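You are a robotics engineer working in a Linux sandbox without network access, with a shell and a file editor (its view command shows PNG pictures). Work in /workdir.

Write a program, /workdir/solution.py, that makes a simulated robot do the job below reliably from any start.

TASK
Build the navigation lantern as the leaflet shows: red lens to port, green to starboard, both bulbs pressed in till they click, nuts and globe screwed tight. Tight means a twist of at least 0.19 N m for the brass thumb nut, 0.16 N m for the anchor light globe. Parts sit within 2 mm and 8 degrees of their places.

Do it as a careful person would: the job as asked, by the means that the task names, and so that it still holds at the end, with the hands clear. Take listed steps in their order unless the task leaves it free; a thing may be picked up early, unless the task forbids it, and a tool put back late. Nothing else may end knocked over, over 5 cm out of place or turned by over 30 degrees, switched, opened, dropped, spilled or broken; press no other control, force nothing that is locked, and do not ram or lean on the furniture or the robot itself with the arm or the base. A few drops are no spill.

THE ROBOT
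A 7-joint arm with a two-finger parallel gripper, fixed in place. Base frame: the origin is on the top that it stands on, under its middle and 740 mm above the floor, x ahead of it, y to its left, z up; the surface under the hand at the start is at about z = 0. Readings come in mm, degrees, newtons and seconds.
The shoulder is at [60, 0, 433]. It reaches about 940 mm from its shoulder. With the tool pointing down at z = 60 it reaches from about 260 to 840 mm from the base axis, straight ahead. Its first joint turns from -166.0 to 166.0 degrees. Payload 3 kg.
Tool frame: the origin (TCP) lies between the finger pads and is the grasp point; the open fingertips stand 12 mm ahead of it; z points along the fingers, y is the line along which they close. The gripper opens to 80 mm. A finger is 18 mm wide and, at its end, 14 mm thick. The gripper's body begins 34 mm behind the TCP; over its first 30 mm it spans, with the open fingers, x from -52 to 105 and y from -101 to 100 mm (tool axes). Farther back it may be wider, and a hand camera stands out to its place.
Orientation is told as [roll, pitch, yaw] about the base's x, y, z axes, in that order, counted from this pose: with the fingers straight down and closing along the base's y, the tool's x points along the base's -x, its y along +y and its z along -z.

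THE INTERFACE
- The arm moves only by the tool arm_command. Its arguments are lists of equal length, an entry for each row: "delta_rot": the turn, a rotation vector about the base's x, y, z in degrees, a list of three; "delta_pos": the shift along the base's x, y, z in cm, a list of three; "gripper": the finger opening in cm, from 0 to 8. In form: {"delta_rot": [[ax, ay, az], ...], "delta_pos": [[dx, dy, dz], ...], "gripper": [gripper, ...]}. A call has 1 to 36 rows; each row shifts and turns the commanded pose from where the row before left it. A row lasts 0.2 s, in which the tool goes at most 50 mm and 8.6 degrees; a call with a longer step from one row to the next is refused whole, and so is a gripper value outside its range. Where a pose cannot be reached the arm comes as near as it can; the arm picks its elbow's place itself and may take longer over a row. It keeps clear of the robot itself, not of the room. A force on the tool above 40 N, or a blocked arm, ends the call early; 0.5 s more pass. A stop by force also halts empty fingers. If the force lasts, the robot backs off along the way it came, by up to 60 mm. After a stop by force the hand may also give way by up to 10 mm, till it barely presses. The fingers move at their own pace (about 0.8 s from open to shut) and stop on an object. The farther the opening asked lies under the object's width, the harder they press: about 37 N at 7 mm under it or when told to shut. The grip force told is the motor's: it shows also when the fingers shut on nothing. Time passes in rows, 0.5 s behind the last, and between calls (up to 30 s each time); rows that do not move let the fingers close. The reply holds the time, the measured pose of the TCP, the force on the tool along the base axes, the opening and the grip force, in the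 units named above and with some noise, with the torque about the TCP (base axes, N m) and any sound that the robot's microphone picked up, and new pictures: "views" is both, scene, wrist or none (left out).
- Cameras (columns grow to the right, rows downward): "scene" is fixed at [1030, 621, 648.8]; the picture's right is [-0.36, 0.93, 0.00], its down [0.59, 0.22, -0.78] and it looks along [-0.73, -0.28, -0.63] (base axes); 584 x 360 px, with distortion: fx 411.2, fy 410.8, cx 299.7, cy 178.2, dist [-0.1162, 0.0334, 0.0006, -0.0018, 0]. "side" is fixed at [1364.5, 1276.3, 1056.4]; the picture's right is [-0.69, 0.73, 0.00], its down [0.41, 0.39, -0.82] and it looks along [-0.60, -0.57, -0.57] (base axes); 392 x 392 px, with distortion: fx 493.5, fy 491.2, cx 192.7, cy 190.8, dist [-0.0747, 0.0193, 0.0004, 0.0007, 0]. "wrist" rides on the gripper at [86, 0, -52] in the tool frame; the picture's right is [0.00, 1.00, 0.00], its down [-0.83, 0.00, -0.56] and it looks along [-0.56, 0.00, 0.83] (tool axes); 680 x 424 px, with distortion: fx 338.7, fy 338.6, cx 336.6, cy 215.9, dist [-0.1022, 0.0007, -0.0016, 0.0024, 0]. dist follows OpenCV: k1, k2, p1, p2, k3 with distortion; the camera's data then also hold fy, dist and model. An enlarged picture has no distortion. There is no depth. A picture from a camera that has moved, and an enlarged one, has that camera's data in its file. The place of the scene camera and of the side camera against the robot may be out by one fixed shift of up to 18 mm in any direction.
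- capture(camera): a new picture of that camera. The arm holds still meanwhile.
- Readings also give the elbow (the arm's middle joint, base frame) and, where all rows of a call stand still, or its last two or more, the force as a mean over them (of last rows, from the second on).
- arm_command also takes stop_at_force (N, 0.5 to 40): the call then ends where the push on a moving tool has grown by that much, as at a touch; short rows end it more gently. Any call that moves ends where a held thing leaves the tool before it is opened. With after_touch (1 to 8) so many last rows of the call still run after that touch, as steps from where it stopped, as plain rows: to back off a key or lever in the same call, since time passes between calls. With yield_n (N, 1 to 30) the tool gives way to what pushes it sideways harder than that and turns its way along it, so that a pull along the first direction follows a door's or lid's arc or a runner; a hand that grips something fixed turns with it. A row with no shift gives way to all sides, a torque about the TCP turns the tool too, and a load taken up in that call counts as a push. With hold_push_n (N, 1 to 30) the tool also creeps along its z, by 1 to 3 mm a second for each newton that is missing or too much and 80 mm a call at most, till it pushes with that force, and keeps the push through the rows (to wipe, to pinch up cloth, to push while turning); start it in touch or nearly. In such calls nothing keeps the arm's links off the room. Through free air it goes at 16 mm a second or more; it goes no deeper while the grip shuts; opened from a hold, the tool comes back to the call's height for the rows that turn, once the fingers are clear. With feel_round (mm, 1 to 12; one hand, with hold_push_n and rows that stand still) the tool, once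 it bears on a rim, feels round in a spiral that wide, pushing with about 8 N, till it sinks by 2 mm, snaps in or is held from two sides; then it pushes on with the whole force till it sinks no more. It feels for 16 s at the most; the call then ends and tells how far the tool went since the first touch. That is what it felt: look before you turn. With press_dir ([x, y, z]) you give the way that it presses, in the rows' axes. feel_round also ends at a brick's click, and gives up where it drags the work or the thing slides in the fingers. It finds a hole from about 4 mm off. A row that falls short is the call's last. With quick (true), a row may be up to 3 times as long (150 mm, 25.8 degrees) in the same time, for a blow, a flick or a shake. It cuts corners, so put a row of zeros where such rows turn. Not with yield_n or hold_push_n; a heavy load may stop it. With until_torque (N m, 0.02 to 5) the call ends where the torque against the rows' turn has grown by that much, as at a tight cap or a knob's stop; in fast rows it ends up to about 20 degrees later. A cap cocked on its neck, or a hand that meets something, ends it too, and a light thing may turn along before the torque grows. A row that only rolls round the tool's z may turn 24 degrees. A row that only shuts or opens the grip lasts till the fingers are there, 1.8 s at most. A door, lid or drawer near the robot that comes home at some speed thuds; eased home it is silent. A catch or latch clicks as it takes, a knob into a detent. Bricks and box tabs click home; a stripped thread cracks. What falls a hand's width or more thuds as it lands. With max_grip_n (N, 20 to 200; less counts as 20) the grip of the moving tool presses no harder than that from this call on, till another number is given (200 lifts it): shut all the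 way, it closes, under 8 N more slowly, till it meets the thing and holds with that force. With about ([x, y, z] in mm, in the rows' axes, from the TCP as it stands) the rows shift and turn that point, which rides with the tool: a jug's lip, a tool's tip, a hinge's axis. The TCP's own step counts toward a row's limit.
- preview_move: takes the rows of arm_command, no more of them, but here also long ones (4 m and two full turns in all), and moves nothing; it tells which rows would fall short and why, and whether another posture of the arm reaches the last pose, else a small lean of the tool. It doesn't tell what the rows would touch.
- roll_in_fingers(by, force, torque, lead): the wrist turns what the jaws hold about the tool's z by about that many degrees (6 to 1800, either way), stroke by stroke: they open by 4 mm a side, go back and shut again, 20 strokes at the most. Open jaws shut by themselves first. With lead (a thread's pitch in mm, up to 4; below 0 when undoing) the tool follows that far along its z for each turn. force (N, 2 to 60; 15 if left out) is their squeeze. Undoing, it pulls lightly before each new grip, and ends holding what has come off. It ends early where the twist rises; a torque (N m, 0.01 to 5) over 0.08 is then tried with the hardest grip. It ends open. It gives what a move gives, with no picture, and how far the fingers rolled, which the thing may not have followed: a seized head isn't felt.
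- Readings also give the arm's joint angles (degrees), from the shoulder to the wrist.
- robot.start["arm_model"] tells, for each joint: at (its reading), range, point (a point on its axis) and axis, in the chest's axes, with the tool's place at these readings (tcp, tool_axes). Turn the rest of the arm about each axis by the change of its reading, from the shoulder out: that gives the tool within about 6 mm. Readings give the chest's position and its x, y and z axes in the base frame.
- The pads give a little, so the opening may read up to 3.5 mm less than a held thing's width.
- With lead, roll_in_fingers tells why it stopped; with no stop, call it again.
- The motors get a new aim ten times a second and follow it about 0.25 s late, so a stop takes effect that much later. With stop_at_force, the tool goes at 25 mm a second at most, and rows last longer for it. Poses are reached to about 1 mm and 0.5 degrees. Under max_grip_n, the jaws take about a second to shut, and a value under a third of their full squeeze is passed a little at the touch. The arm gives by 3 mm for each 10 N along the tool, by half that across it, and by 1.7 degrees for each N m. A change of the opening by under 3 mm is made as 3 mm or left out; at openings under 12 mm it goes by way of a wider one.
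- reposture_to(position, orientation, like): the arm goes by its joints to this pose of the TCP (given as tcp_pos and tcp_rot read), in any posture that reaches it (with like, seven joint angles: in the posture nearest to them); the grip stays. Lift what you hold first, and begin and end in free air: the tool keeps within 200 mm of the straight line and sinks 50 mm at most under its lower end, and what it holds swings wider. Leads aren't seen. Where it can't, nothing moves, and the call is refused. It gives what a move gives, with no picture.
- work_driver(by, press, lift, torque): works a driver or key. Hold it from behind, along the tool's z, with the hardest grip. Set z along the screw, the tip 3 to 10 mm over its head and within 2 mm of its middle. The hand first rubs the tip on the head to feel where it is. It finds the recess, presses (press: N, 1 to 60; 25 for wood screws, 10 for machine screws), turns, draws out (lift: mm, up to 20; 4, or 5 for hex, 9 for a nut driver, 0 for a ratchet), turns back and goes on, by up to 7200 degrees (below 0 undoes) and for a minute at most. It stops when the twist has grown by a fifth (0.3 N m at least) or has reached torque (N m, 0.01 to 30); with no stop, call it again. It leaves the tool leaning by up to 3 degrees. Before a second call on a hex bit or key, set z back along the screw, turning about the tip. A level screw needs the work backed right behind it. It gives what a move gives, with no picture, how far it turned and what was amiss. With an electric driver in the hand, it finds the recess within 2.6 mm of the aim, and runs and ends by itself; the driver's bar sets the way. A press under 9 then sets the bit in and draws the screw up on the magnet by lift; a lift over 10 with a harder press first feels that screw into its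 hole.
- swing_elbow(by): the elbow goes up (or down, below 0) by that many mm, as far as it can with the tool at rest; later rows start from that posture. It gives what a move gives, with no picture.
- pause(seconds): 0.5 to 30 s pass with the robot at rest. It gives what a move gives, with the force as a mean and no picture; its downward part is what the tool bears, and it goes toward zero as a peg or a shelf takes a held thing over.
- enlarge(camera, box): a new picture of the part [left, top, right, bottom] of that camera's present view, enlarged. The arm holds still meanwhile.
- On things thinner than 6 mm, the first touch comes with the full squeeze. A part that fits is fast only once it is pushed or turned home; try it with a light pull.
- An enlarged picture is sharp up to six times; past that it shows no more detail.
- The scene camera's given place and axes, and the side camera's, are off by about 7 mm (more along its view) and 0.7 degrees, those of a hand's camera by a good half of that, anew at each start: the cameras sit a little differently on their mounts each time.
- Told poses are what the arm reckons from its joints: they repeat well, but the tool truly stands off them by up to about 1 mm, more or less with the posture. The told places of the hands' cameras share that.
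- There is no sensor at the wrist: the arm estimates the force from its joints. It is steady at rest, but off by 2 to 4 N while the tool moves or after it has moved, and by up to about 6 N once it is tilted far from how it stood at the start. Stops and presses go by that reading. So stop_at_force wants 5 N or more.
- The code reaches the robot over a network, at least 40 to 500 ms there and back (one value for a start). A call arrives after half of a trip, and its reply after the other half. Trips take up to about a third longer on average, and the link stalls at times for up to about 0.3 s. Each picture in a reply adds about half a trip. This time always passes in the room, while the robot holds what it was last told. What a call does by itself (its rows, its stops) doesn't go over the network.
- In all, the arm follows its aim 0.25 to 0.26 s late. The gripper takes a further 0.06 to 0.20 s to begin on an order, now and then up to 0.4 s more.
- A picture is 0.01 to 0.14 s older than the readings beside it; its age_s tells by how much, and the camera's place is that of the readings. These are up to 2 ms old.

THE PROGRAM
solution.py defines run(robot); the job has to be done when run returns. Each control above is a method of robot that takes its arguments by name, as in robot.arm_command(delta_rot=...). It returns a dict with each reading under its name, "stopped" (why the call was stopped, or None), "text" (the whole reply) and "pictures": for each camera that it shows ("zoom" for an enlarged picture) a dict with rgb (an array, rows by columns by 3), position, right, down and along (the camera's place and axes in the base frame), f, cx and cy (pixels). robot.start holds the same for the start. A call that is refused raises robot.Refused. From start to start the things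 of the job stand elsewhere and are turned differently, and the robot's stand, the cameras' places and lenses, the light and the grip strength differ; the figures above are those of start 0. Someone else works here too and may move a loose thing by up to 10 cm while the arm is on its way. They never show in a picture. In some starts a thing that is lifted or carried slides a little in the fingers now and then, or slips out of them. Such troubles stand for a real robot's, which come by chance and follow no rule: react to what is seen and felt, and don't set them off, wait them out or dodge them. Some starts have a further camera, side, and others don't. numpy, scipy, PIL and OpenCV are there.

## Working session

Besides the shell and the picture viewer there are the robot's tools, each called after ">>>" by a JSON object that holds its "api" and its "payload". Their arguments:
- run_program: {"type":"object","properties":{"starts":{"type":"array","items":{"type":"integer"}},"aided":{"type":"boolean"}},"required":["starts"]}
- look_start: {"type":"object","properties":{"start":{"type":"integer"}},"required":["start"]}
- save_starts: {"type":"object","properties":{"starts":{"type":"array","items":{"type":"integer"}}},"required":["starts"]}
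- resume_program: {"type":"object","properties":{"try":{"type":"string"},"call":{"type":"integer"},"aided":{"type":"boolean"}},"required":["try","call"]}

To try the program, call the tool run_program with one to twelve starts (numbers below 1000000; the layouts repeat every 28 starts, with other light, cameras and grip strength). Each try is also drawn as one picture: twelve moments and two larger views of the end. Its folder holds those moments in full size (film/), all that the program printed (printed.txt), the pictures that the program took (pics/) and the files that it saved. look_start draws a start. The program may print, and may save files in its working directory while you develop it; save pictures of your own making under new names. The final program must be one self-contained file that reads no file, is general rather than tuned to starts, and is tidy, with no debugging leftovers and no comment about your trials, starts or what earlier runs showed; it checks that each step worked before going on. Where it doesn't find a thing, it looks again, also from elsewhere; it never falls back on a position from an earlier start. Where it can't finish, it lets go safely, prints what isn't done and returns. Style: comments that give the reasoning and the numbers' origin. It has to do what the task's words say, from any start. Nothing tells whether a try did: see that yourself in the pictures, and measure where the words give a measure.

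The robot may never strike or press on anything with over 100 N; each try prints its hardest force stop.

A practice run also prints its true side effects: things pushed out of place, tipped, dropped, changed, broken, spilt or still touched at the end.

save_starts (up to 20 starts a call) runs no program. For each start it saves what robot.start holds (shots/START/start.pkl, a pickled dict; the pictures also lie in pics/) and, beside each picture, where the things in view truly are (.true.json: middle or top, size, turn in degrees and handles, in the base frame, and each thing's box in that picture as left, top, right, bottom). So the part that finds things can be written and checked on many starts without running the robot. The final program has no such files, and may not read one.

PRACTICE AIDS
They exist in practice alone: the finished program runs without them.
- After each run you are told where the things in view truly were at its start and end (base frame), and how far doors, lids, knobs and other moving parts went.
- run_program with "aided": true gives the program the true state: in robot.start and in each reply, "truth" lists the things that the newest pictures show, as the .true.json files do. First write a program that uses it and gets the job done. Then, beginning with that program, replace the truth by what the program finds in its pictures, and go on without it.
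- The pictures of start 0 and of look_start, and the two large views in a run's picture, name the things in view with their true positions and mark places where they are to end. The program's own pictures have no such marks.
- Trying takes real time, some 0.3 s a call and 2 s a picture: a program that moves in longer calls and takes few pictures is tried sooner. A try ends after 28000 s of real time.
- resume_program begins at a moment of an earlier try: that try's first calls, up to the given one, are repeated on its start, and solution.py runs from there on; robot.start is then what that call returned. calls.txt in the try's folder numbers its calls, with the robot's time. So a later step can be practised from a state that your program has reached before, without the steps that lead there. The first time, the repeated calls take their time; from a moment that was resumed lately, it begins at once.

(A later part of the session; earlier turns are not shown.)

View /workdir/tmp/m.png

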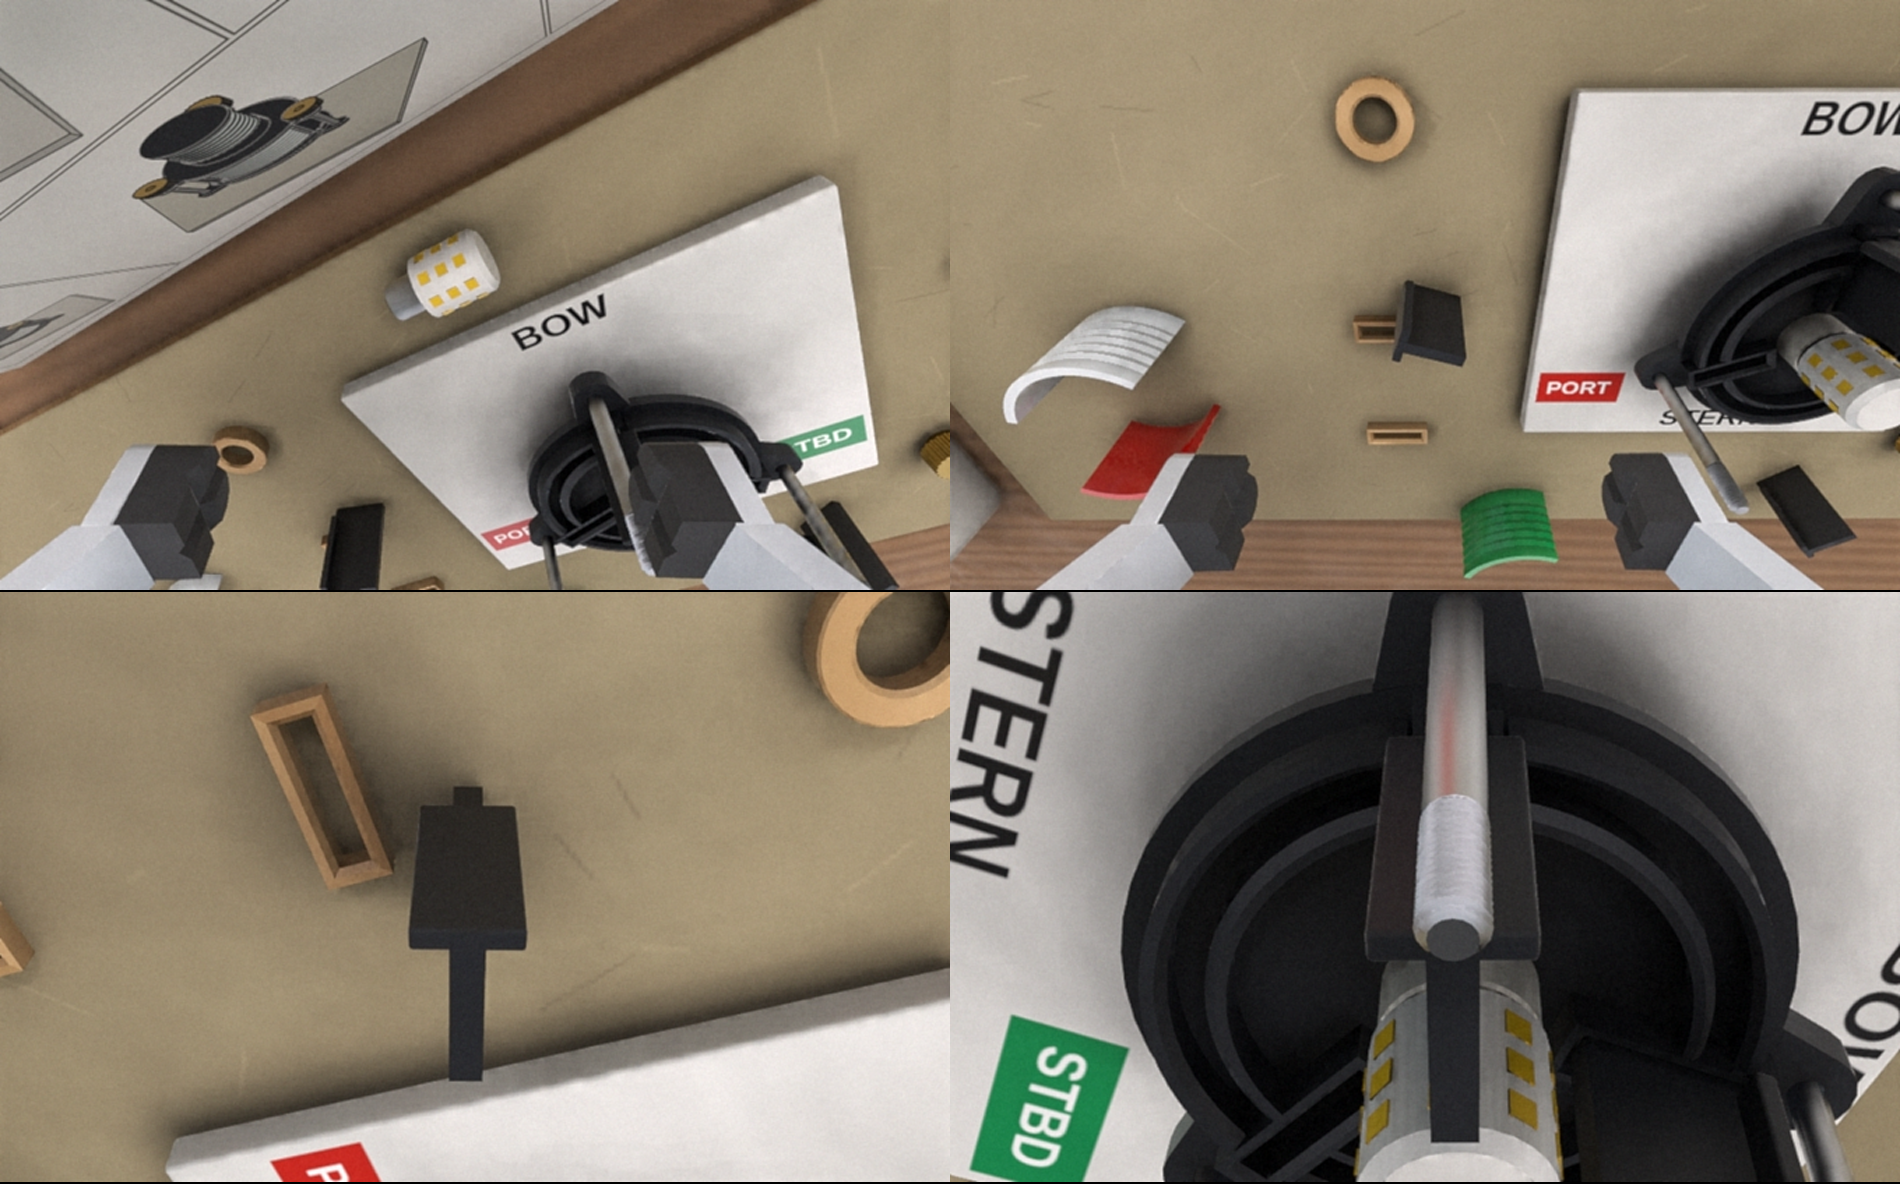

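```bash
cd /workdir && ls && wc -l src/*.py
```

```text
build.py
pics
runs
shots
solution.py
src
start0
tmp
trc
  140 src/10_geom.py
  201 src/20_fit.py
   97 src/30_shapes.py
   96 src/35_kinds.py
  177 src/38_see.py
  158 src/40_arm.py
  316 src/50_plan.py
  306 src/60_bench.py
  267 src/70_hand.py
  201 src/80_job.py
    8 src/90_run.py
   31 src/dev_log.py
 1998 total
```

```bash
cd /workdir && cat src/0*.py src/10_geom.py src/20_fit.py
```

```text
import copy
import itertools
from collections import namedtuple

import cv2
import numpy as np
from scipy.spatial.transform import Rotation

# ---------------------------------------------------------------------------------------------
# Poses (4 x 4, millimetres) and shapes
# ---------------------------------------------------------------------------------------------

X, Y, Z = np.eye(3)
FINGERS_DOWN = np.diag([-1.0, 1.0, -1.0])


def unit(v):
    v = np.asarray(v, float)
    return v / np.maximum(np.linalg.norm(v, axis=-1, keepdims=True), 1e-12)


def turn(axis, degrees=1.0):
    return Rotation.from_rotvec(np.radians(np.asarray(axis, float) * degrees)).as_matrix()


def rotvec(R):
    return np.degrees(Rotation.from_matrix(R[:3, :3]).as_rotvec())


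def pose(p=(0, 0, 0), R=None):
    T = np.eye(4)
    T[:3, 3] = p
    if R is not None:
        T[:3, :3] = R
    return T


def inv(T):
    return pose(-T[:3, :3].T @ T[:3, 3], T[:3, :3].T)


def carry(T, points):
    return np.asarray(points, float) @ T[:3, :3].T + T[:3, 3]


def shifted(T, by):
    return pose(T[:3, 3] + by, T[:3, :3])


def twist(v):
    """A small motion: three shifts in mm, then three turns in degrees."""
    return pose(v[:3], turn(v[3:]))


def untwist(T):
    return np.r_[T[:3, 3], rotvec(T)]


def angle(a, b):
    return np.degrees(np.arccos(np.clip(np.dot(unit(a), unit(b)), -1, 1)))


def heading(v):
    return np.degrees(np.arctan2(v[1], v[0]))


def wrap(degrees):
    return (degrees + 180) % 360 - 180


def prism(outline, z0, z1):
    """The faces of an upright prism on a convex, anticlockwise outline."""
    low = [(x, y, z0) for x, y in outline]
    high = [(x, y, z1) for x, y in outline]
    sides = [[low[i - 1], low[i], high[i], high[i - 1]] for i in range(len(low))]
    return [np.array(f, float) for f in sides + [high, low[::-1]]]


def block(x0, x1, y0, y1, z0, z1):
    return prism([(x0, y0), (x1, y0), (x1, y1), (x0, y1)], z0, z1)


def lathe(profile, span=360.0, n=32):
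    """The faces made by turning a closed, anticlockwise (radius, height) profile about z."""
    a = np.radians(np.linspace(-span / 2, span / 2, n + 1))
    rings = [np.c_[r * np.cos(a), r * np.sin(a), np.full(n + 1, z)] for r, z in profile]
    faces = []
    for k in range(len(profile)):
        u, v = rings[k - 1], rings[k]
        if profile[k - 1][0] == 0 and profile[k][0] == 0:
            continue
        if profile[k - 1][0] == 0:
            faces.append(v[:0:-1])
        elif profile[k][0] == 0:
            faces.append(u[:-1])
        else:
            faces += [np.array([u[i], u[i + 1], v[i + 1], v[i]]) for i in range(n)]
    if span < 360:
        faces += [np.array([r[0] for r in rings]), np.array([r[-1] for r in rings[::-1]])]
    return faces


def moved(faces, T):
    return [carry(T, f) for f in faces]


class Shape:
    """A solid of convex faces, with the edges that a camera could see of it."""

    def __init__(self, faces):
        self.faces = faces
        self.normals = unit([np.cross(f, np.roll(f, -1, 0)).sum(0) for f in faces])
        self.triangles = np.array([f[[0, i, i + 1]] for f in faces for i in range(1, len(f) - 1)])
        self.corners = np.unique(np.round(np.vstack(faces), 4), axis=0)
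        self.middle = (self.corners.min(0) + self.corners.max(0)) / 2
        self.radius = np.linalg.norm(self.corners - self.middle, axis=1).max()
        waiting, edges = {}, []
        for k, f in enumerate(faces):
            keys = [tuple(np.round(p, 3) + 0.0) for p in f]
            for i in range(len(f)):
                other = waiting.pop((keys[i], keys[i - 1]), None)
                if other is None:
                    waiting[keys[i - 1], keys[i]] = k
                else:
                    edges.append((f[i - 1], f[i], self.normals[k], self.normals[other]))
        self.start, self.end, self.left, self.right = np.array(edges).transpose(1, 0, 2)
        self.crease = (self.left * self.right).sum(1) < np.cos(np.radians(40))

    def surface(self, step):
        """Points about step apart on the faces, corners and edges among them."""
        rings = []
        for f in self.faces:
            middle, run = f.mean(0), np.roll(f, -1, 0) - f
            inward = np.linalg.norm(np.cross(unit(run), f - middle), axis=1).min()
            outline = np.vstack([np.linspace(p, p + d, int(np.linalg.norm(d) / step) + 2)
                                 for p, d in zip(f, run)])
            rings += [middle + s * (outline - middle) for s in np.arange(1, 0, -step / inward)]
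        points = np.vstack([self.corners] + rings)
        first = np.unique(np.round(points / step * 1.5), axis=0, return_index=True)[1]
        return points[first].astype(np.float32)


# ---------------------------------------------------------------------------------------------
# Fitting shapes to the edges in pictures
# ---------------------------------------------------------------------------------------------

class View:
    """A picture, and the pose of the camera that took it."""

    def __init__(self, picture, width=80.0):
        self.rgb = np.ascontiguousarray(picture["rgb"][..., :3])
        self.size = np.array(self.rgb.shape[1::-1])
        self.f = np.array([picture["f"], picture.get("fy", picture["f"])])
        self.centre = np.array([picture["cx"], picture["cy"]])
        self.dist = np.array(picture.get("dist", np.zeros(5)), float)
        axes = np.c_[picture["right"], picture["down"], picture["along"]]
        self.told = pose(picture["position"], Rotation.from_matrix(axes).as_matrix())
        self.camera = self.told
        self.tool, self.width = None, width
        self.smooth = cv2.GaussianBlur(self.rgb.astype(np.float32), (0, 0), 0.7)

    def pixels(self, q):
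        """Where points in the camera's frame fall in the picture (OpenCV's lens model)."""
        x, y = (q[..., i] / np.maximum(q[..., 2], 1.0) for i in (0, 1))
        if self.dist.any():
            k1, k2, p1, p2, k3 = self.dist[:5]
            r2 = np.minimum(x * x + y * y, 2.5)
            k = 1 + r2 * (k1 + r2 * (k2 + r2 * k3))
            x, y = (x * k + 2 * p1 * x * y + p2 * (r2 + 2 * x * x),
                    y * k + 2 * p2 * x * y + p1 * (r2 + 2 * y * y))
        return np.stack([x, y], -1) * self.f + self.centre

    def project(self, points):
        return self.pixels(carry(inv(self.camera), points))

    def within(self, uv, border=0.0):
        return ((uv >= border) & (uv <= self.size - 1 - border)).all(-1)

    def rays(self, uv):
        K = np.array([[self.f[0], 0, self.centre[0]], [0, self.f[1], self.centre[1]], [0, 0, 1]])
        xy = cv2.undistortPoints(np.asarray(uv, float).reshape(-1, 1, 2), K, self.dist)[:, 0]
        return np.c_[xy, np.ones(len(xy))] @ self.camera[:3, :3].T

    def on_level(self, uv, z):
        """The points at height z that these pixels show."""
        d, eye = self.rays(uv), self.camera[:3, 3]
        return eye + d * ((z - eye[2]) / np.minimum(d[:, 2], -1e-3))[:, None]

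    def sample(self, uv, image=None):
        uv = np.asarray(uv, np.float32)
        return cv2.remap(self.smooth if image is None else image, uv[..., 0], uv[..., 1],
                         cv2.INTER_LINEAR, borderMode=cv2.BORDER_REPLICATE)

    def mask(self, shape, T):
        """The pixels that a shape at pose T covers, in a picture without distortion."""
        out = np.zeros(self.rgb.shape[:2], np.uint8)
        for q in moved(shape.faces, inv(self.camera) @ T):
            ahead = q[:, 2] - 10
            if ahead.min() < 0:
                # Cut the face off just in front of the camera.
                kept = []
                for i in range(len(q)):
                    if ahead[i - 1] * ahead[i] < 0:
                        kept.append(q[i] + (q[i - 1] - q[i]) * ahead[i] / (ahead[i] - ahead[i - 1]))
                    if ahead[i] >= 0:
                        kept.append(q[i])
                q = np.array(kept)
            if len(q):
                cv2.fillConvexPoly(out, np.round(self.pixels(q) * 8).astype(np.int32), 1, shift=3)
        return out


def covered(points, triangles, gap=0.6):
    """Which points (camera frame) have a triangle more than gap mm in front of them."""
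    a, b, c = triangles.transpose(1, 0, 2)
    n = np.cross(b - a, c - a)
    level = (n * a).sum(1)
    a, b, c, n, level = (v[level < 0] for v in (a, b, c, n, level))
    d = unit(points)
    hit = (d @ np.cross(a, b).T <= 0) & (d @ np.cross(b, c).T <= 0) & (d @ np.cross(c, a).T <= 0)
    reach = level / np.minimum(d @ n.T, -1e-9)
    return (hit & (reach < np.linalg.norm(points, axis=1)[:, None] - gap)).any(1)


def visible_edges(view, shape, T, blockers=(), count=260):
    """Points along the edges in sight of a shape at pose T in the camera's frame.

    Gives them in the shape's frame, with the edge's direction and whether it is the outline.
    """
    eye = inv(T)[:3, 3]
    left = ((eye - shape.start) * shape.left).sum(1) > 0
    right = ((eye - shape.start) * shape.right).sum(1) > 0
    rim = left != right
    k = np.flatnonzero(rim | (left & right & shape.crease))
    start, run = shape.start[k], shape.end[k] - shape.start[k]
    length = np.linalg.norm(np.cross(run, unit(start - eye)), axis=1)
    ends = np.cumsum(length)
    at = (np.arange(2 * count) + 0.5) / (2 * count) * ends[-1]
    j = np.searchsorted(ends, at)
    points = start[j] + run[j] * (1 - (ends[j] - at) / length[j])[:, None]
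    along = unit(run[j]) * np.where(left[k[j]], 1, -1)[:, None]
    q = carry(T, points)
    keep = view.within(view.pixels(q), 4) & (q[:, 2] > 20)
    own = carry(T, shape.triangles)
    keep[keep] = ~covered(q[keep], own)
    here = carry(T, shape.middle)
    for other, U in blockers:
        there = carry(U, other.middle)
        aside = np.linalg.norm(there - here * np.clip(there @ here / (here @ here), 0, 1))
        if aside < shape.radius + other.radius:
            keep[keep] = ~covered(q[keep], carry(U, other.triangles), 0.0)
    points, along, q, rim = points[keep], along[keep], q[keep], rim[k[j]][keep]
    outward = unit(np.cross(q, along @ T[:3, :3].T))
    rim[rim] = ~covered((q + 0.3 * outward)[rim], own, -1e4)
    return points, along, rim


def edge_candidates(view, uv, normal, reach, keep=4):
    """The strongest colour steps within reach pixels across an edge: offsets and strengths."""
    s = np.arange(-np.ceil(reach) - 2, np.ceil(reach) + 2.1, 0.5)
    line = uv[:, None] + s[None, :, None] * normal[:, None]
    side = 1.5 * normal[:, None, ::-1] * (1, -1)
    colour = (view.sample(line - side) + view.sample(line) + view.sample(line + side)) / 3
    colour = np.sqrt(colour + 12.0) * 22
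    step = np.linalg.norm(colour[:, 4:] - colour[:, :-4], axis=2)
    before, here, after = step[:, :-2], step[:, 1:-1], step[:, 2:]
    peak = np.where((here > before) & (here >= after) & view.within(line[:, 3:-3], 1), here, 0)
    offset = s[3:-3] + 0.25 * (before - after) / np.minimum(before - 2 * here + after, -1e-6)
    best = np.argsort(-peak, axis=1)[:, :keep]
    return np.take_along_axis(offset, best, 1), np.take_along_axis(peak, best, 1)


class Sighting:
    """One shape in one view; place(x) is its pose in the camera's frame for the unknowns x."""

    def __init__(self, view, shape, place, blockers=(), inner=0.4, count=260):
        self.view, self.shape, self.place = view, shape, place
        self.blockers, self.inner, self.count = blockers, inner, count
        self.support = self.seen = 0.0

    def match(self, x, reach):
        view, T = self.view, self.place(x)
        self.points, along, self.rim = visible_edges(view, self.shape, T, self.blockers, self.count)
        if self.inner == 0:
            self.points, along, self.rim = (v[self.rim] for v in (self.points, along, self.rim))
        self.seen = len(self.points)
        if self.seen:
            self.uv = view.pixels(carry(T, self.points))
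            ahead = view.pixels(carry(T, self.points + 0.05 * along)) - self.uv
            self.normal = unit(ahead)[:, ::-1] * (-1, 1)
            self.scale = view.f[0] / np.median(carry(T, self.points)[:, 2])
            self.offsets, steps = edge_candidates(view, self.uv, self.normal,
                                                  max(3.0, reach * self.scale))
            # Soft shadows and grain give steps under about 5; a real edge gives 15 and more.
            self.worth = steps ** 3 / (steps ** 3 + 11.0 ** 3) * (0.7 + 0.3 * np.tanh(steps / 60))

    def moved_by(self, x):
        return ((self.view.pixels(carry(self.place(x), self.points)) - self.uv) * self.normal).sum(1)

    def equations(self, x, blur):
        """Weighted rows that pull each edge point toward the steps near it."""
        here = self.moved_by(x)
        sigma = max(0.8, blur * self.scale)
        miss = self.offsets - here[:, None]
        weight = self.worth * np.exp(-0.5 * (miss / sigma) ** 2)
        best = weight.argmax(1)[:, None]
        miss, weight = (np.take_along_axis(v, best, 1)[:, 0] for v in (miss, weight))
        near = np.abs(self.offsets - here[:, None]) < max(1.5, 0.45 * self.scale)
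        backed = (self.worth * near).max(1) > 0.3
        self.support = backed[self.rim].mean() if self.rim.any() else backed.mean()
        # Neighbouring points err together, so a whole outline counts as about 60 readings.
        weight = weight * np.where(self.rim, 1.0, self.inner) * 60 / self.count
        J = np.array([self.moved_by(x + 0.01 * e) - here for e in np.eye(len(x))]).T / 0.01
        w = np.sqrt(weight) / max(0.4, 0.5 * sigma)
        return J * w[:, None], miss * w


def settle(sightings, spread, reach=3.0, x=None, prior=None):
    """Finds the unknowns x that lay the shapes' edges on those of the pictures.

    spread is how far each unknown may be from zero, reach how far (mm) the edges may be off at
    first. The search narrows step by step. prior(x) gives further misses, in standard deviations.
    """
    spread = np.asarray(spread, float)
    x = np.zeros(len(spread)) if x is None else np.array(x, float)
    blur = reach / 2
    while True:
        for s in sightings:
            s.match(x, 2.5 * blur)
        for _ in range(3):
            rows = [s.equations(x, blur) for s in sightings if s.seen]
            rows.append((np.diag(1 / spread), -x / spread))
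            if prior is not None:
                here = prior(x)
                J = np.array([prior(x + 0.01 * e) - here for e in np.eye(len(x))]).T / 0.01
                rows.append((J, -here))
            J, miss = np.vstack([r[0] for r in rows]), np.concatenate([r[1] for r in rows])
            x = x + np.linalg.lstsq(J, miss, rcond=None)[0]
        if blur < 0.16:
            return x
        blur *= 0.6cat: 'src/0*.py': No such file or directory
```

```bash
cd /workdir && cat src/30_shapes.py src/35_kinds.py src/38_see.py
```

```text
# ---------------------------------------------------------------------------------------------
# The kit. Sizes are measured from enlarged pictures. A part's origin lies at its bottom, on its
# axis. The foot's frame has x to the bow, y to port and its origin on the table.
# ---------------------------------------------------------------------------------------------

BOARD_TOP, PLATE_TOP, FLOOR, RIM, SOCKET_TOP = 9, 21, 45, 53, 58
DECK_SEAT, DECK_TOP, STUD_TOP = 91, 96, 107
BOARD = (-190.0, 140.0, -420.0, 420.0)
SECTOR = 112.5  # the side lights' arc: screens and studs stand at this bearing from the bow
STUDS = [pose(R=turn(Z, a)) @ pose([57, 0, 0]) for a in (0, SECTOR, -SECTOR)]
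SLOTS = [pose(R=turn(Z, a)) @ pose([31.75, 0, FLOOR]) for a in (0, SECTOR, -SECTOR)]


def bulb_shape(base, body, length):
    return Shape(lathe([(0, 0), (base - 1.2, 0), (base, 1.2), (base, 14), (body, 14),
                        (body, length - 2), (body - 2, length), (0, length)], n=24))


def lens_shape(span):
    return Shape(lathe([(39.2, 0), (40, 1), (40, 45), (36, 45), (36, 1), (36.8, 0)], span, 16))


def deck_shape():
    faces = lathe([(0, 0), (48, 0), (48, 4), (20, 4), (20, 18), (16.4, 18), (16.4, 4), (9.2, 4),
                   (9.2, 16.3), (5.6, 16.3), (5.6, 4), (0, 4)], n=40)
    for stud in STUDS:
        faces += moved(lathe([(7.9, 0), (7.9, 4.8), (3.5, 4.8), (3.5, 0)], n=16), stud)
    return Shape(faces)


def foot_shape():
    faces = lathe([(0, 41), (48, 41), (48, FLOOR), (44, FLOOR), (44, RIM), (40.5, RIM),
                   (40.5, FLOOR), (35.5, FLOOR), (35.5, RIM), (32, RIM), (32, FLOOR), (0, FLOOR)])
    return Shape(faces + moved(SCREEN.faces, SLOTS[0]))


SCREEN = Shape(block(-13.5, 10.3, -2.5, 2.5, 0, 46) + block(10.3, 13.5, -2.5, 2.5, 0, 7.6)
               + block(10.3, 13.5, -7.9, 7.9, 7.6, 46))
NUT = Shape(lathe([(7, 0), (7, 5), (12.3, 5), (12.3, 15), (3.3, 15), (3.3, 0)], n=24))
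GLOBE = Shape(lathe([(0, 0), (26.3, 0), (26.3, 14.5), (25, 14.5), (25, 47), (26.4, 47),
                     (26.4, 51), (0, 51)]))
DECK = deck_shape()
PLATE = Shape(block(-85, 85, -100, 100, PLATE_TOP - 0.1, PLATE_TOP))
LABELS = Shape(block(-61, -41, 54.5, 96.5, PLATE_TOP, PLATE_TOP + 0.01)
               + block(-61, -41, -96.5, -54.5, PLATE_TOP, PLATE_TOP + 0.01))
FOOT = foot_shape()
SOCKET = Shape(lathe([(11.5, FLOOR), (11.5, SOCKET_TOP), (7.7, SOCKET_TOP), (7.7, FLOOR)], n=24))
POSTS = Shape([f for stud in STUDS for f in
               moved(lathe([(0, FLOOR), (3, FLOOR), (3, STUD_TOP), (0, STUD_TOP)], n=12), stud)])
PEDESTAL = Shape(lathe([(0, PLATE_TOP), (42, PLATE_TOP), (48, 41), (0, 41)], n=16)
                 + [f for stud in STUDS for f in moved(block(-12, 8, -8, 8, 39, FLOOR), stud)])
# The board carries wooden holders for the bulbs and the screens, and a wash basket stands off
# its port end.
RINGS = [(75, 170), (75, -320)]
RACKS = [(x - 6.5, x + 6.5, 152, 188, BOARD_TOP, 17) for x in (-20, -95)]
HOLDERS = Shape([f for rack in RACKS for f in block(*rack)] + [f for x, y in RINGS for f in moved(
    lathe([(15, BOARD_TOP), (15, 17), (8, 17), (8, BOARD_TOP)], n=16), pose([x, y, 0]))])
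BASKET = Shape(block(-184, 107, 441, 700, 0, 68))
STEPS = [(*BOARD, 0, BOARD_TOP), (-85, 85, -100, 100, BOARD_TOP, PLATE_TOP)]
BOARD_BLOCK, PLATE_BLOCK = (Shape(block(*step)) for step in STEPS)


def level_at(x, y):
    """The height of table, board or plate at this place in the foot's frame."""
    return np.max([top * ((x > x0) & (x < x1) & (y > y0) & (y < y1))
                   for x0, x1, y0, y1, _, top in STEPS], 0)


def clearances(points):
    """How far a cloud in the foot's frame is from the table, each step and each holder."""
    x, y, z = points.T
    gaps = [z] + [np.max([x0 - x, x - x1, y0 - y, y - y1, z - top], 0)
                  for x0, x1, y0, y1, _, top in STEPS + RACKS]
    gaps += [np.maximum(np.hypot(x - a, y - b) - 15, z - 17) for a, b in RINGS]
    return np.min(gaps, 1)


def fingers(width):
    """The two fingers in the tool's frame, a little oversize, for what they hide."""
    faces = []
    for side in (pose(), pose(R=turn(Z, 180))):
        y = width / 2
        section = [(y, 13), (y, -40), (y + 28, -40), (y + 28, -24), (y + 15, -4), (y + 15, 13)]
        faces += moved(prism(section, -10.5, 10.5), side @ pose(R=np.c_[Y, Z, X]))
    return Shape(faces)


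# The leaflet leans back at 60 degrees. Its origin is under its lower edge.
LEAFLET_TOP, LEAFLET_LEAN = 265, 0.575
LEAFLET = Shape(moved(prism([(0.7, 3), (0.8, 3), (151.4, LEAFLET_TOP), (151.3, LEAFLET_TOP)],
                            -210.5, 210.5), pose(R=turn(X, 90))))


def leaflet_room(wider):
    """The leaflet and the room under it, as steps."""
    return Shape([face for z in range(0, LEAFLET_TOP, 5) for face in
                  block(z * LEAFLET_LEAN - 2, 195, -211 - wider, 211 + wider, 0, z + 5)])
class Kind:
    """A kind of part: its shape, the ways it can rest and the ways the fingers can take it.

    pinches are (grasp point, closing direction, width, cost). The hand may come from any side of
    the closing direction; lean is its angle from straight above the upright part. Only grasps
    that lean by most_lean or less can put the part in its place.
    """

    def __init__(self, name, count, colours, shape, rests, pinches, most_lean, turned=False):
        self.name, self.count, self.colours = name, count, colours.split()
        self.shape, self.turned = shape, turned
        self.rests = [np.eye(3)] + rests
        found = []
        for point, closing, width, cost in pinches:
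            for y in (unit(closing), -unit(closing)):
                level = abs(y[2]) < 0.5
                z = -Z if level else X
                for lean in np.arange(-180, 180, 7.5):
                    found.append((pose(point, turn(y, lean) @ np.c_[np.cross(y, z), y, z]), width,
                                  cost, level and abs(lean) <= most_lean))
        self.grasps, self.widths, self.costs, self.final = map(np.array, zip(*found))
        self.cloud = shape.surface(2.5)

    def bite(self, G):
        """For tool poses G in the part's frame: how far to each side it reaches between the
        fingers, and how far inside the pads they first touch it (below zero: not with the pads).
        """
        G = G.astype(np.float32)
        x, y, z = ((self.cloud - G[:, None, :3, 3]) @ G[:, :3, :3]).transpose(2, 0, 1)
        between = np.where((abs(x) < 9) & (z < 12), [y, -y], -99)
        sides = between.max(2)
        inside = np.where(between > sides[..., None] - 0.7, np.minimum(9 - abs(x), 12 - abs(z)), -1)
        on_palm = ((abs(x) < 20) & (z < -31)).any(1)
        return sides, np.where(on_palm, -1, inside.max(2).min(0))

    def fits(self, G, width):
        """Whether a grasp G is close to one that can put the part in its place."""
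        same = self.grasps[self.final & (abs(self.widths - width) < 3)]
        return ((np.linalg.norm(same[:, :3, 3] - G[:3, 3], axis=1) < 9)
                & (same[:, :3, 2] @ G[:3, 2] > np.cos(np.radians(12)))).any()

    def resting(self, rest, x, y, level, yaw):
        """The pose of such a part in one of its rests, with its middle over x, y."""
        R = turn(Z, yaw) @ self.rests[rest]
        middle = R @ self.shape.middle
        return pose([x - middle[0], y - middle[1], level - (self.shape.corners @ R[2]).min()], R)

    def levelled(self, T):
        """The same pose; a round part that lies is taken to lie with its y level."""
        if self.turned and abs(T[2, 2]) < 0.9:
            return T @ pose(R=turn(Z, heading(-T[2, :3])))
        return T

    def oddness(self, T):
        """Bulbs mostly lie and the other parts stand; an odd rest needs better evidence."""
        rest = self.rest_of(T)
        return float(rest == 2 if "bulb" in self.name else rest != 0)

    def rest_of(self, T):
        return int(np.argmax([self.levelled(T)[2, :3] @ R[2] for R in self.rests]))


def round_pinches(heights, width):
    return [([0, 0, z], turn(Z, a) @ Y, width, 0.5 * k)
            for k, z in enumerate(heights) for a in range(0, 180, 15)]


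def bulb_kind(name, base, body, length):
    pinches = round_pinches([length - 7], 2 * body) + [([0, 0, length / 2], Z, length, 2)]
    return Kind(name, 1, "pale", bulb_shape(base, body, length), [ON_SIDE, ON_HEAD], pinches, 0, True)


def lens_kind(name, colour, span):
    # By the wall, with the whole finger on it, or by the two ends.
    pinches = [(turn(Z, a) @ [38, 0, 36], turn(Z, a) @ X, 4.5, abs(a) / 15)
               for a in range(-40, 41, 10) if abs(a) < span / 2 - 15]
    end = turn(Z, span / 2) @ [40, 0, 0]
    pinches += [([end[0], 0, z], Y, 2 * end[1], 2) for z in (32, 22)] + [([38, 0, 22.5], Z, 45, 2)]
    return Kind(name, 1, colour, lens_shape(span), [turn(Y, -90), ON_SIDE], pinches, 25)


ON_SIDE, ON_HEAD = turn(Y, 90), turn(Y, 180)
LARGE_BULB = bulb_kind("large bulb", 7.5, 12, 40)
SMALL_BULB = bulb_kind("small bulb", 5.5, 9.2, 38)
RED_LENS = lens_kind("red lens", "red", 93.3)
GREEN_LENS = lens_kind("green lens", "green", 93.3)
STERN_LENS = lens_kind("stern lens", "pale", 115.9)
# A fallen screen is propped up by its flange: 5.4 mm over 24 mm is 13 degrees.
LIGHT_SCREEN = Kind("screen", 2, "black", SCREEN,
                    [turn(X, 90) @ turn(Z, 13), turn(X, -90) @ turn(Z, -13), ON_SIDE],
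                    [([-2.5, 0, 37], Y, 5, 0), ([0, 0, 35], X, 27, 1.5), ([0, 0, 23], X, 27, 2)], 25)
LANTERN_DECK = Kind("deck", 1, "black pale", DECK, [], round_pinches([18], 40), 0)
THUMB_NUT = Kind("nut", 3, "brass", NUT, [ON_SIDE, ON_HEAD], round_pinches([15, 10, 19], 24.6), 0, True)
ANCHOR_GLOBE = Kind("globe", 1, "black pale", GLOBE, [ON_SIDE], round_pinches([45, 30], 52), 0, True)
KINDS = [LARGE_BULB, LIGHT_SCREEN, RED_LENS, GREEN_LENS, STERN_LENS, LANTERN_DECK, THUMB_NUT,
         SMALL_BULB, ANCHOR_GLOBE]
# ---------------------------------------------------------------------------------------------
# Finding things by their colours
# ---------------------------------------------------------------------------------------------

def ramp(v, zero, one):
    return np.clip((v - zero) / (one - zero), 0, 1)


def find_foot(view):
    """The likeliest pose of the foot in a view, and how well it fits: 1 is perfect.

    Seen from above it is a black disc on a white plate with a red and a green label, on khaki.
    """
    red, green, blue = np.log(view.smooth + 4).transpose(2, 0, 1)
    warm, cool = red - green, blue - green
    khaki = ramp(abs(warm - 0.08), 0.13, 0.07) * ramp(abs(cool + 0.22), 0.13, 0.07)
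    white = ramp(abs(warm), 0.15, 0.08) * ramp(abs(cool), 0.16, 0.1) * ramp(green, 4.6, 5.0)
    ticks = np.arange(-900, 900, 5.0)
    grid = np.stack(np.meshgrid(ticks, ticks), -1)

    def from_above(picture, z):
        q = carry(inv(view.camera), np.dstack([grid, np.full(grid.shape[:2], z)]))
        uv = view.pixels(q)
        return np.float32(view.sample(uv, picture) * (view.within(uv) & (q[..., 2] > 50)))

    maps = [from_above(white, PLATE_TOP), from_above(khaki, BOARD_TOP),
            from_above(ramp(green, 4.6, 4.2), RIM),
            from_above(ramp(warm, 0.25, 0.45) * ramp(cool, -0.35, -0.2), PLATE_TOP),
            from_above(ramp(warm, -0.1, -0.25) * ramp(cool, 0.05, -0.05), PLATE_TOP)]
    near = grid[150:211, 150:211]
    best = (0, None)
    for yaw in range(0, 360, 6):
        x, y = (near @ turn(Z, yaw)[:2, :2]).transpose(2, 0, 1)
        r, out = np.hypot(x, y), np.maximum(abs(x) - 85, abs(y) - 100)
        port, starboard = ((abs(x + 51) < 10) & (abs(y - side) < 21) for side in (75, -75))
        areas = [(out < 0) & (r > 60) & ~port & ~starboard, (out > 5) & (out < 30), r < 45,
                 port, starboard]
        score = np.mean([cv2.filter2D(m, -1, np.float32(a / a.sum())) for m, a in zip(maps, areas)], 0)
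        if score.max() > best[0]:
            best = (score.max(), pose([*grid.reshape(-1, 2)[score.argmax()], 0], turn(Z, yaw)))
    return best


def disc(radius):
    return cv2.getStructuringElement(cv2.MORPH_ELLIPSE, (2 * radius + 1,) * 2)


def grown(mask, by):
    return cv2.dilate(np.uint8(mask), disc(by))


# gain is the area explained less the area contradicted, purity the same as a share, and seen the
# share of the silhouette that is in sight.
Match = namedtuple("Match", "gain purity seen kind T")


class Scan:
    """A view laid flat over the table, a pixel to the millimetre, and sorted by colour.

    hiding are the shapes, with their poses, behind which nothing can be told. khaki is the board's
    colour, for a view that shows too little of it.
    """

    CORNER, SIZE, LEVEL = np.array([-380, -480]), (1040, 620), 25.0

    def __init__(self, view, foot, hiding, khaki=None):
        self.view, self.foot, self.eye = view, foot, carry(inv(foot), view.camera[:3, 3])
        y, x = np.indices(self.SIZE, np.float32) + self.CORNER[::-1, None, None]
        q = carry(inv(view.camera) @ foot, np.dstack([x, y, np.full(self.SIZE, self.LEVEL)]))
        uv = view.pixels(q)

        def behind(*things):
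            return view.sample(uv, grown(np.max([view.mask(*t) for t in things], 0), 3)) > 0

        # Farther off, or at a flatter angle, a lens's wall is under two pixels thick.
        far = np.linalg.norm(q, axis=2) > min(520, 2.2 * (self.eye[2] - self.LEVEL))
        self.open = view.within(uv, 4) & (q[..., 2] > 20) & ~far & ~behind(*hiding)
        self.open[[0, -1]] = self.open[:, [0, -1]] = False
        self.left = self.open.copy()  # what no known part explains yet
        colour = np.log(view.sample(uv) + 4)
        board = self.open & (level_at(x, y) == BOARD_TOP)
        self.khaki = np.median(colour[board], 0) if board.sum() > 8000 or khaki is None else khaki
        r, light, b = np.float32(colour - self.khaki).transpose(2, 0, 1)
        warm, cool = r - light, b - light
        # Against the board, shadows keep their hue, wood is 0.15 warmer, and grey is 0.3 bluer.
        red, green = ramp(warm, 0.35, 0.55), ramp(warm, -0.18, -0.32) * ramp(cool, 0.1, 0)
        grey = (1 - red) * (1 - green)
        black = ramp(light, -0.7, -1.0) * ramp(b - r, -0.02, 0.08) * grey
        pale = np.maximum(ramp(b - r, 0.08, 0.18), ramp(light, 0.15, 0.3)) * (grey - black)
        # A bulb's yellow dots look like the board: close them.
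        pale = np.minimum(cv2.morphologyEx(pale, cv2.MORPH_CLOSE, disc(3)), grey - black)
        brass = ramp(cool, -0.18, -0.3) * ramp(abs(warm - 0.1), 0.25, 0.18) * ramp(light, 0, -0.2)
        self.colours = dict(red=red, green=green, black=black, pale=pale, brass=brass)
        labels, plate = behind((LABELS, foot)), behind((PLATE_BLOCK, foot))
        self.blind = dict(red=labels, green=labels, pale=plate, brass=behind((HOLDERS, foot)))

    def flat(self, points):
        """Where points in the foot's frame fall in the scan."""
        ray = points - self.eye
        stretch = (self.LEVEL - self.eye[2]) / np.minimum(ray[..., 2:], -20)
        return self.eye[:2] + ray[..., :2] * stretch - self.CORNER

    def stencil(self, shape, T, border=7):
        """The silhouette of a shape at pose T, and its corner in the scan."""
        uv = self.flat(carry(inv(self.foot) @ T, shape.triangles))
        corner = np.floor(uv.min((0, 1))).astype(int) - border
        out = np.zeros((np.ceil(uv.max((0, 1))).astype(int) + border + 1 - corner)[::-1], np.uint8)
        a, b = uv[:, 1] - uv[:, 0], uv[:, 2] - uv[:, 0]
        for triangle in np.int32((uv[a[:, 0] * b[:, 1] > a[:, 1] * b[:, 0]] - corner) * 8):
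            cv2.fillConvexPoly(out, triangle, 1, shift=3)
        return out, corner

    def window(self, corner, shape):
        """The index of a rectangle of the scan; beyond the scan its border repeats."""
        return np.ix_(*((corner[1 - i] + np.arange(shape[i])).clip(0, self.SIZE[i] - 1)
                        for i in (0, 1)))

    def evidence(self, kind, within):
        """Where this kind's colours could be seen, and where they are."""
        told = np.float32(within & ~self.blind.get(kind.colours[0], np.False_))
        return told, np.float32(sum(self.colours[c] for c in kind.colours)) * told

    def match(self, kind, T, slide=0, evidence=None):
        """Slides a part's silhouette to where it covers most of its colour and little else."""
        inside, corner = self.stencil(kind.shape, T)
        band = grown(inside, 6) - grown(inside, 2)
        told, own = (m[self.window(corner - slide, np.add(inside.shape, 2 * slide))]
                     for m in evidence or self.evidence(kind, self.open))
        seen, hit, spill = (cv2.matchTemplate(m, np.float32(k), cv2.TM_CCORR)
                            for m, k in ((told, inside), (own, inside), (own, band)))
        gain = 2 * hit - seen - spill
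        at = np.unravel_index(gain.argmax(), gain.shape)
        shrink = (self.eye[2] - carry(T, kind.shape.middle)[2]) / (self.eye[2] - self.LEVEL)
        return Match(gain[at], hit[at] / (seen[at] + spill[at] + 1), seen[at] / inside.sum(), kind,
                     shifted(T, self.foot[:3, :2] @ np.subtract(at[::-1], slide) * shrink))

    def sharpness(self, match):
        """Pixels to the millimetre on a matched part, less by the share that is hidden."""
        middle = carry(inv(self.view.camera) @ match.T, match.kind.shape.middle)
        return match.seen * self.view.f[0] / np.linalg.norm(middle)

    def explain(self, kind, T):
        inside, corner = self.stencil(kind.shape, T)
        self.left[self.window(corner, inside.shape)] &= grown(inside, 3) == 0

    def patches(self):
        """The largest coloured patch that is left and could be a part, again and again."""
        some = sum(m * ~self.blind.get(c, np.False_) for c, m in self.colours.items())
        for _ in range(20):
            _, labels, stats, _ = cv2.connectedComponentsWithStats(
                np.uint8(cv2.GaussianBlur(some * self.left, (0, 0), 1.2) > 0.55))
            area = stats[:, cv2.CC_STAT_AREA]
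            # From a nut's third to the deck with a neighbour; the background is larger.
            area = np.where((area > 130) & (area < 25000), area, 0)
            if not area.any():
                return
            yield labels == area.argmax()

    def guesses(self, patch):
        """The parts, in each way that they can rest, that would best explain a patch."""
        rows, columns = np.nonzero(patch)
        ray = np.r_[columns.mean() + self.CORNER[0], rows.mean() + self.CORNER[1], self.LEVEL] - self.eye
        slide = int(max(np.ptp(rows), np.ptp(columns)) / 3) + 12
        found = []
        for kind in KINDS:
            if self.colours[kind.colours[0]][patch].sum() < max(50, 0.15 * len(rows)):
                continue
            evidence = self.evidence(kind, self.left)
            for rest in range(len(kind.rests)):
                height = carry(kind.resting(rest, 0, 0, BOARD_TOP, 0), kind.shape.middle)[2]
                x, y, _ = self.eye + ray * (height - self.eye[2]) / ray[2]
                round_ = kind.turned and abs(kind.rests[rest][2, 2]) > 0.5
                ring = [self.match(kind, self.foot @ kind.resting(rest, x, y, level_at(x, y), yaw),
                                   slide, evidence) for yaw in range(0, 360, 360 if round_ else 12)]
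                found += [m for i, m in enumerate(ring)
                          if m.gain >= max(ring[i - 1].gain, ring[(i + 1) % len(ring)].gain)]
        return sorted((m for m in found if m.purity > 0.4 and m.seen > 0.35), key=lambda m: -m.gain)
```

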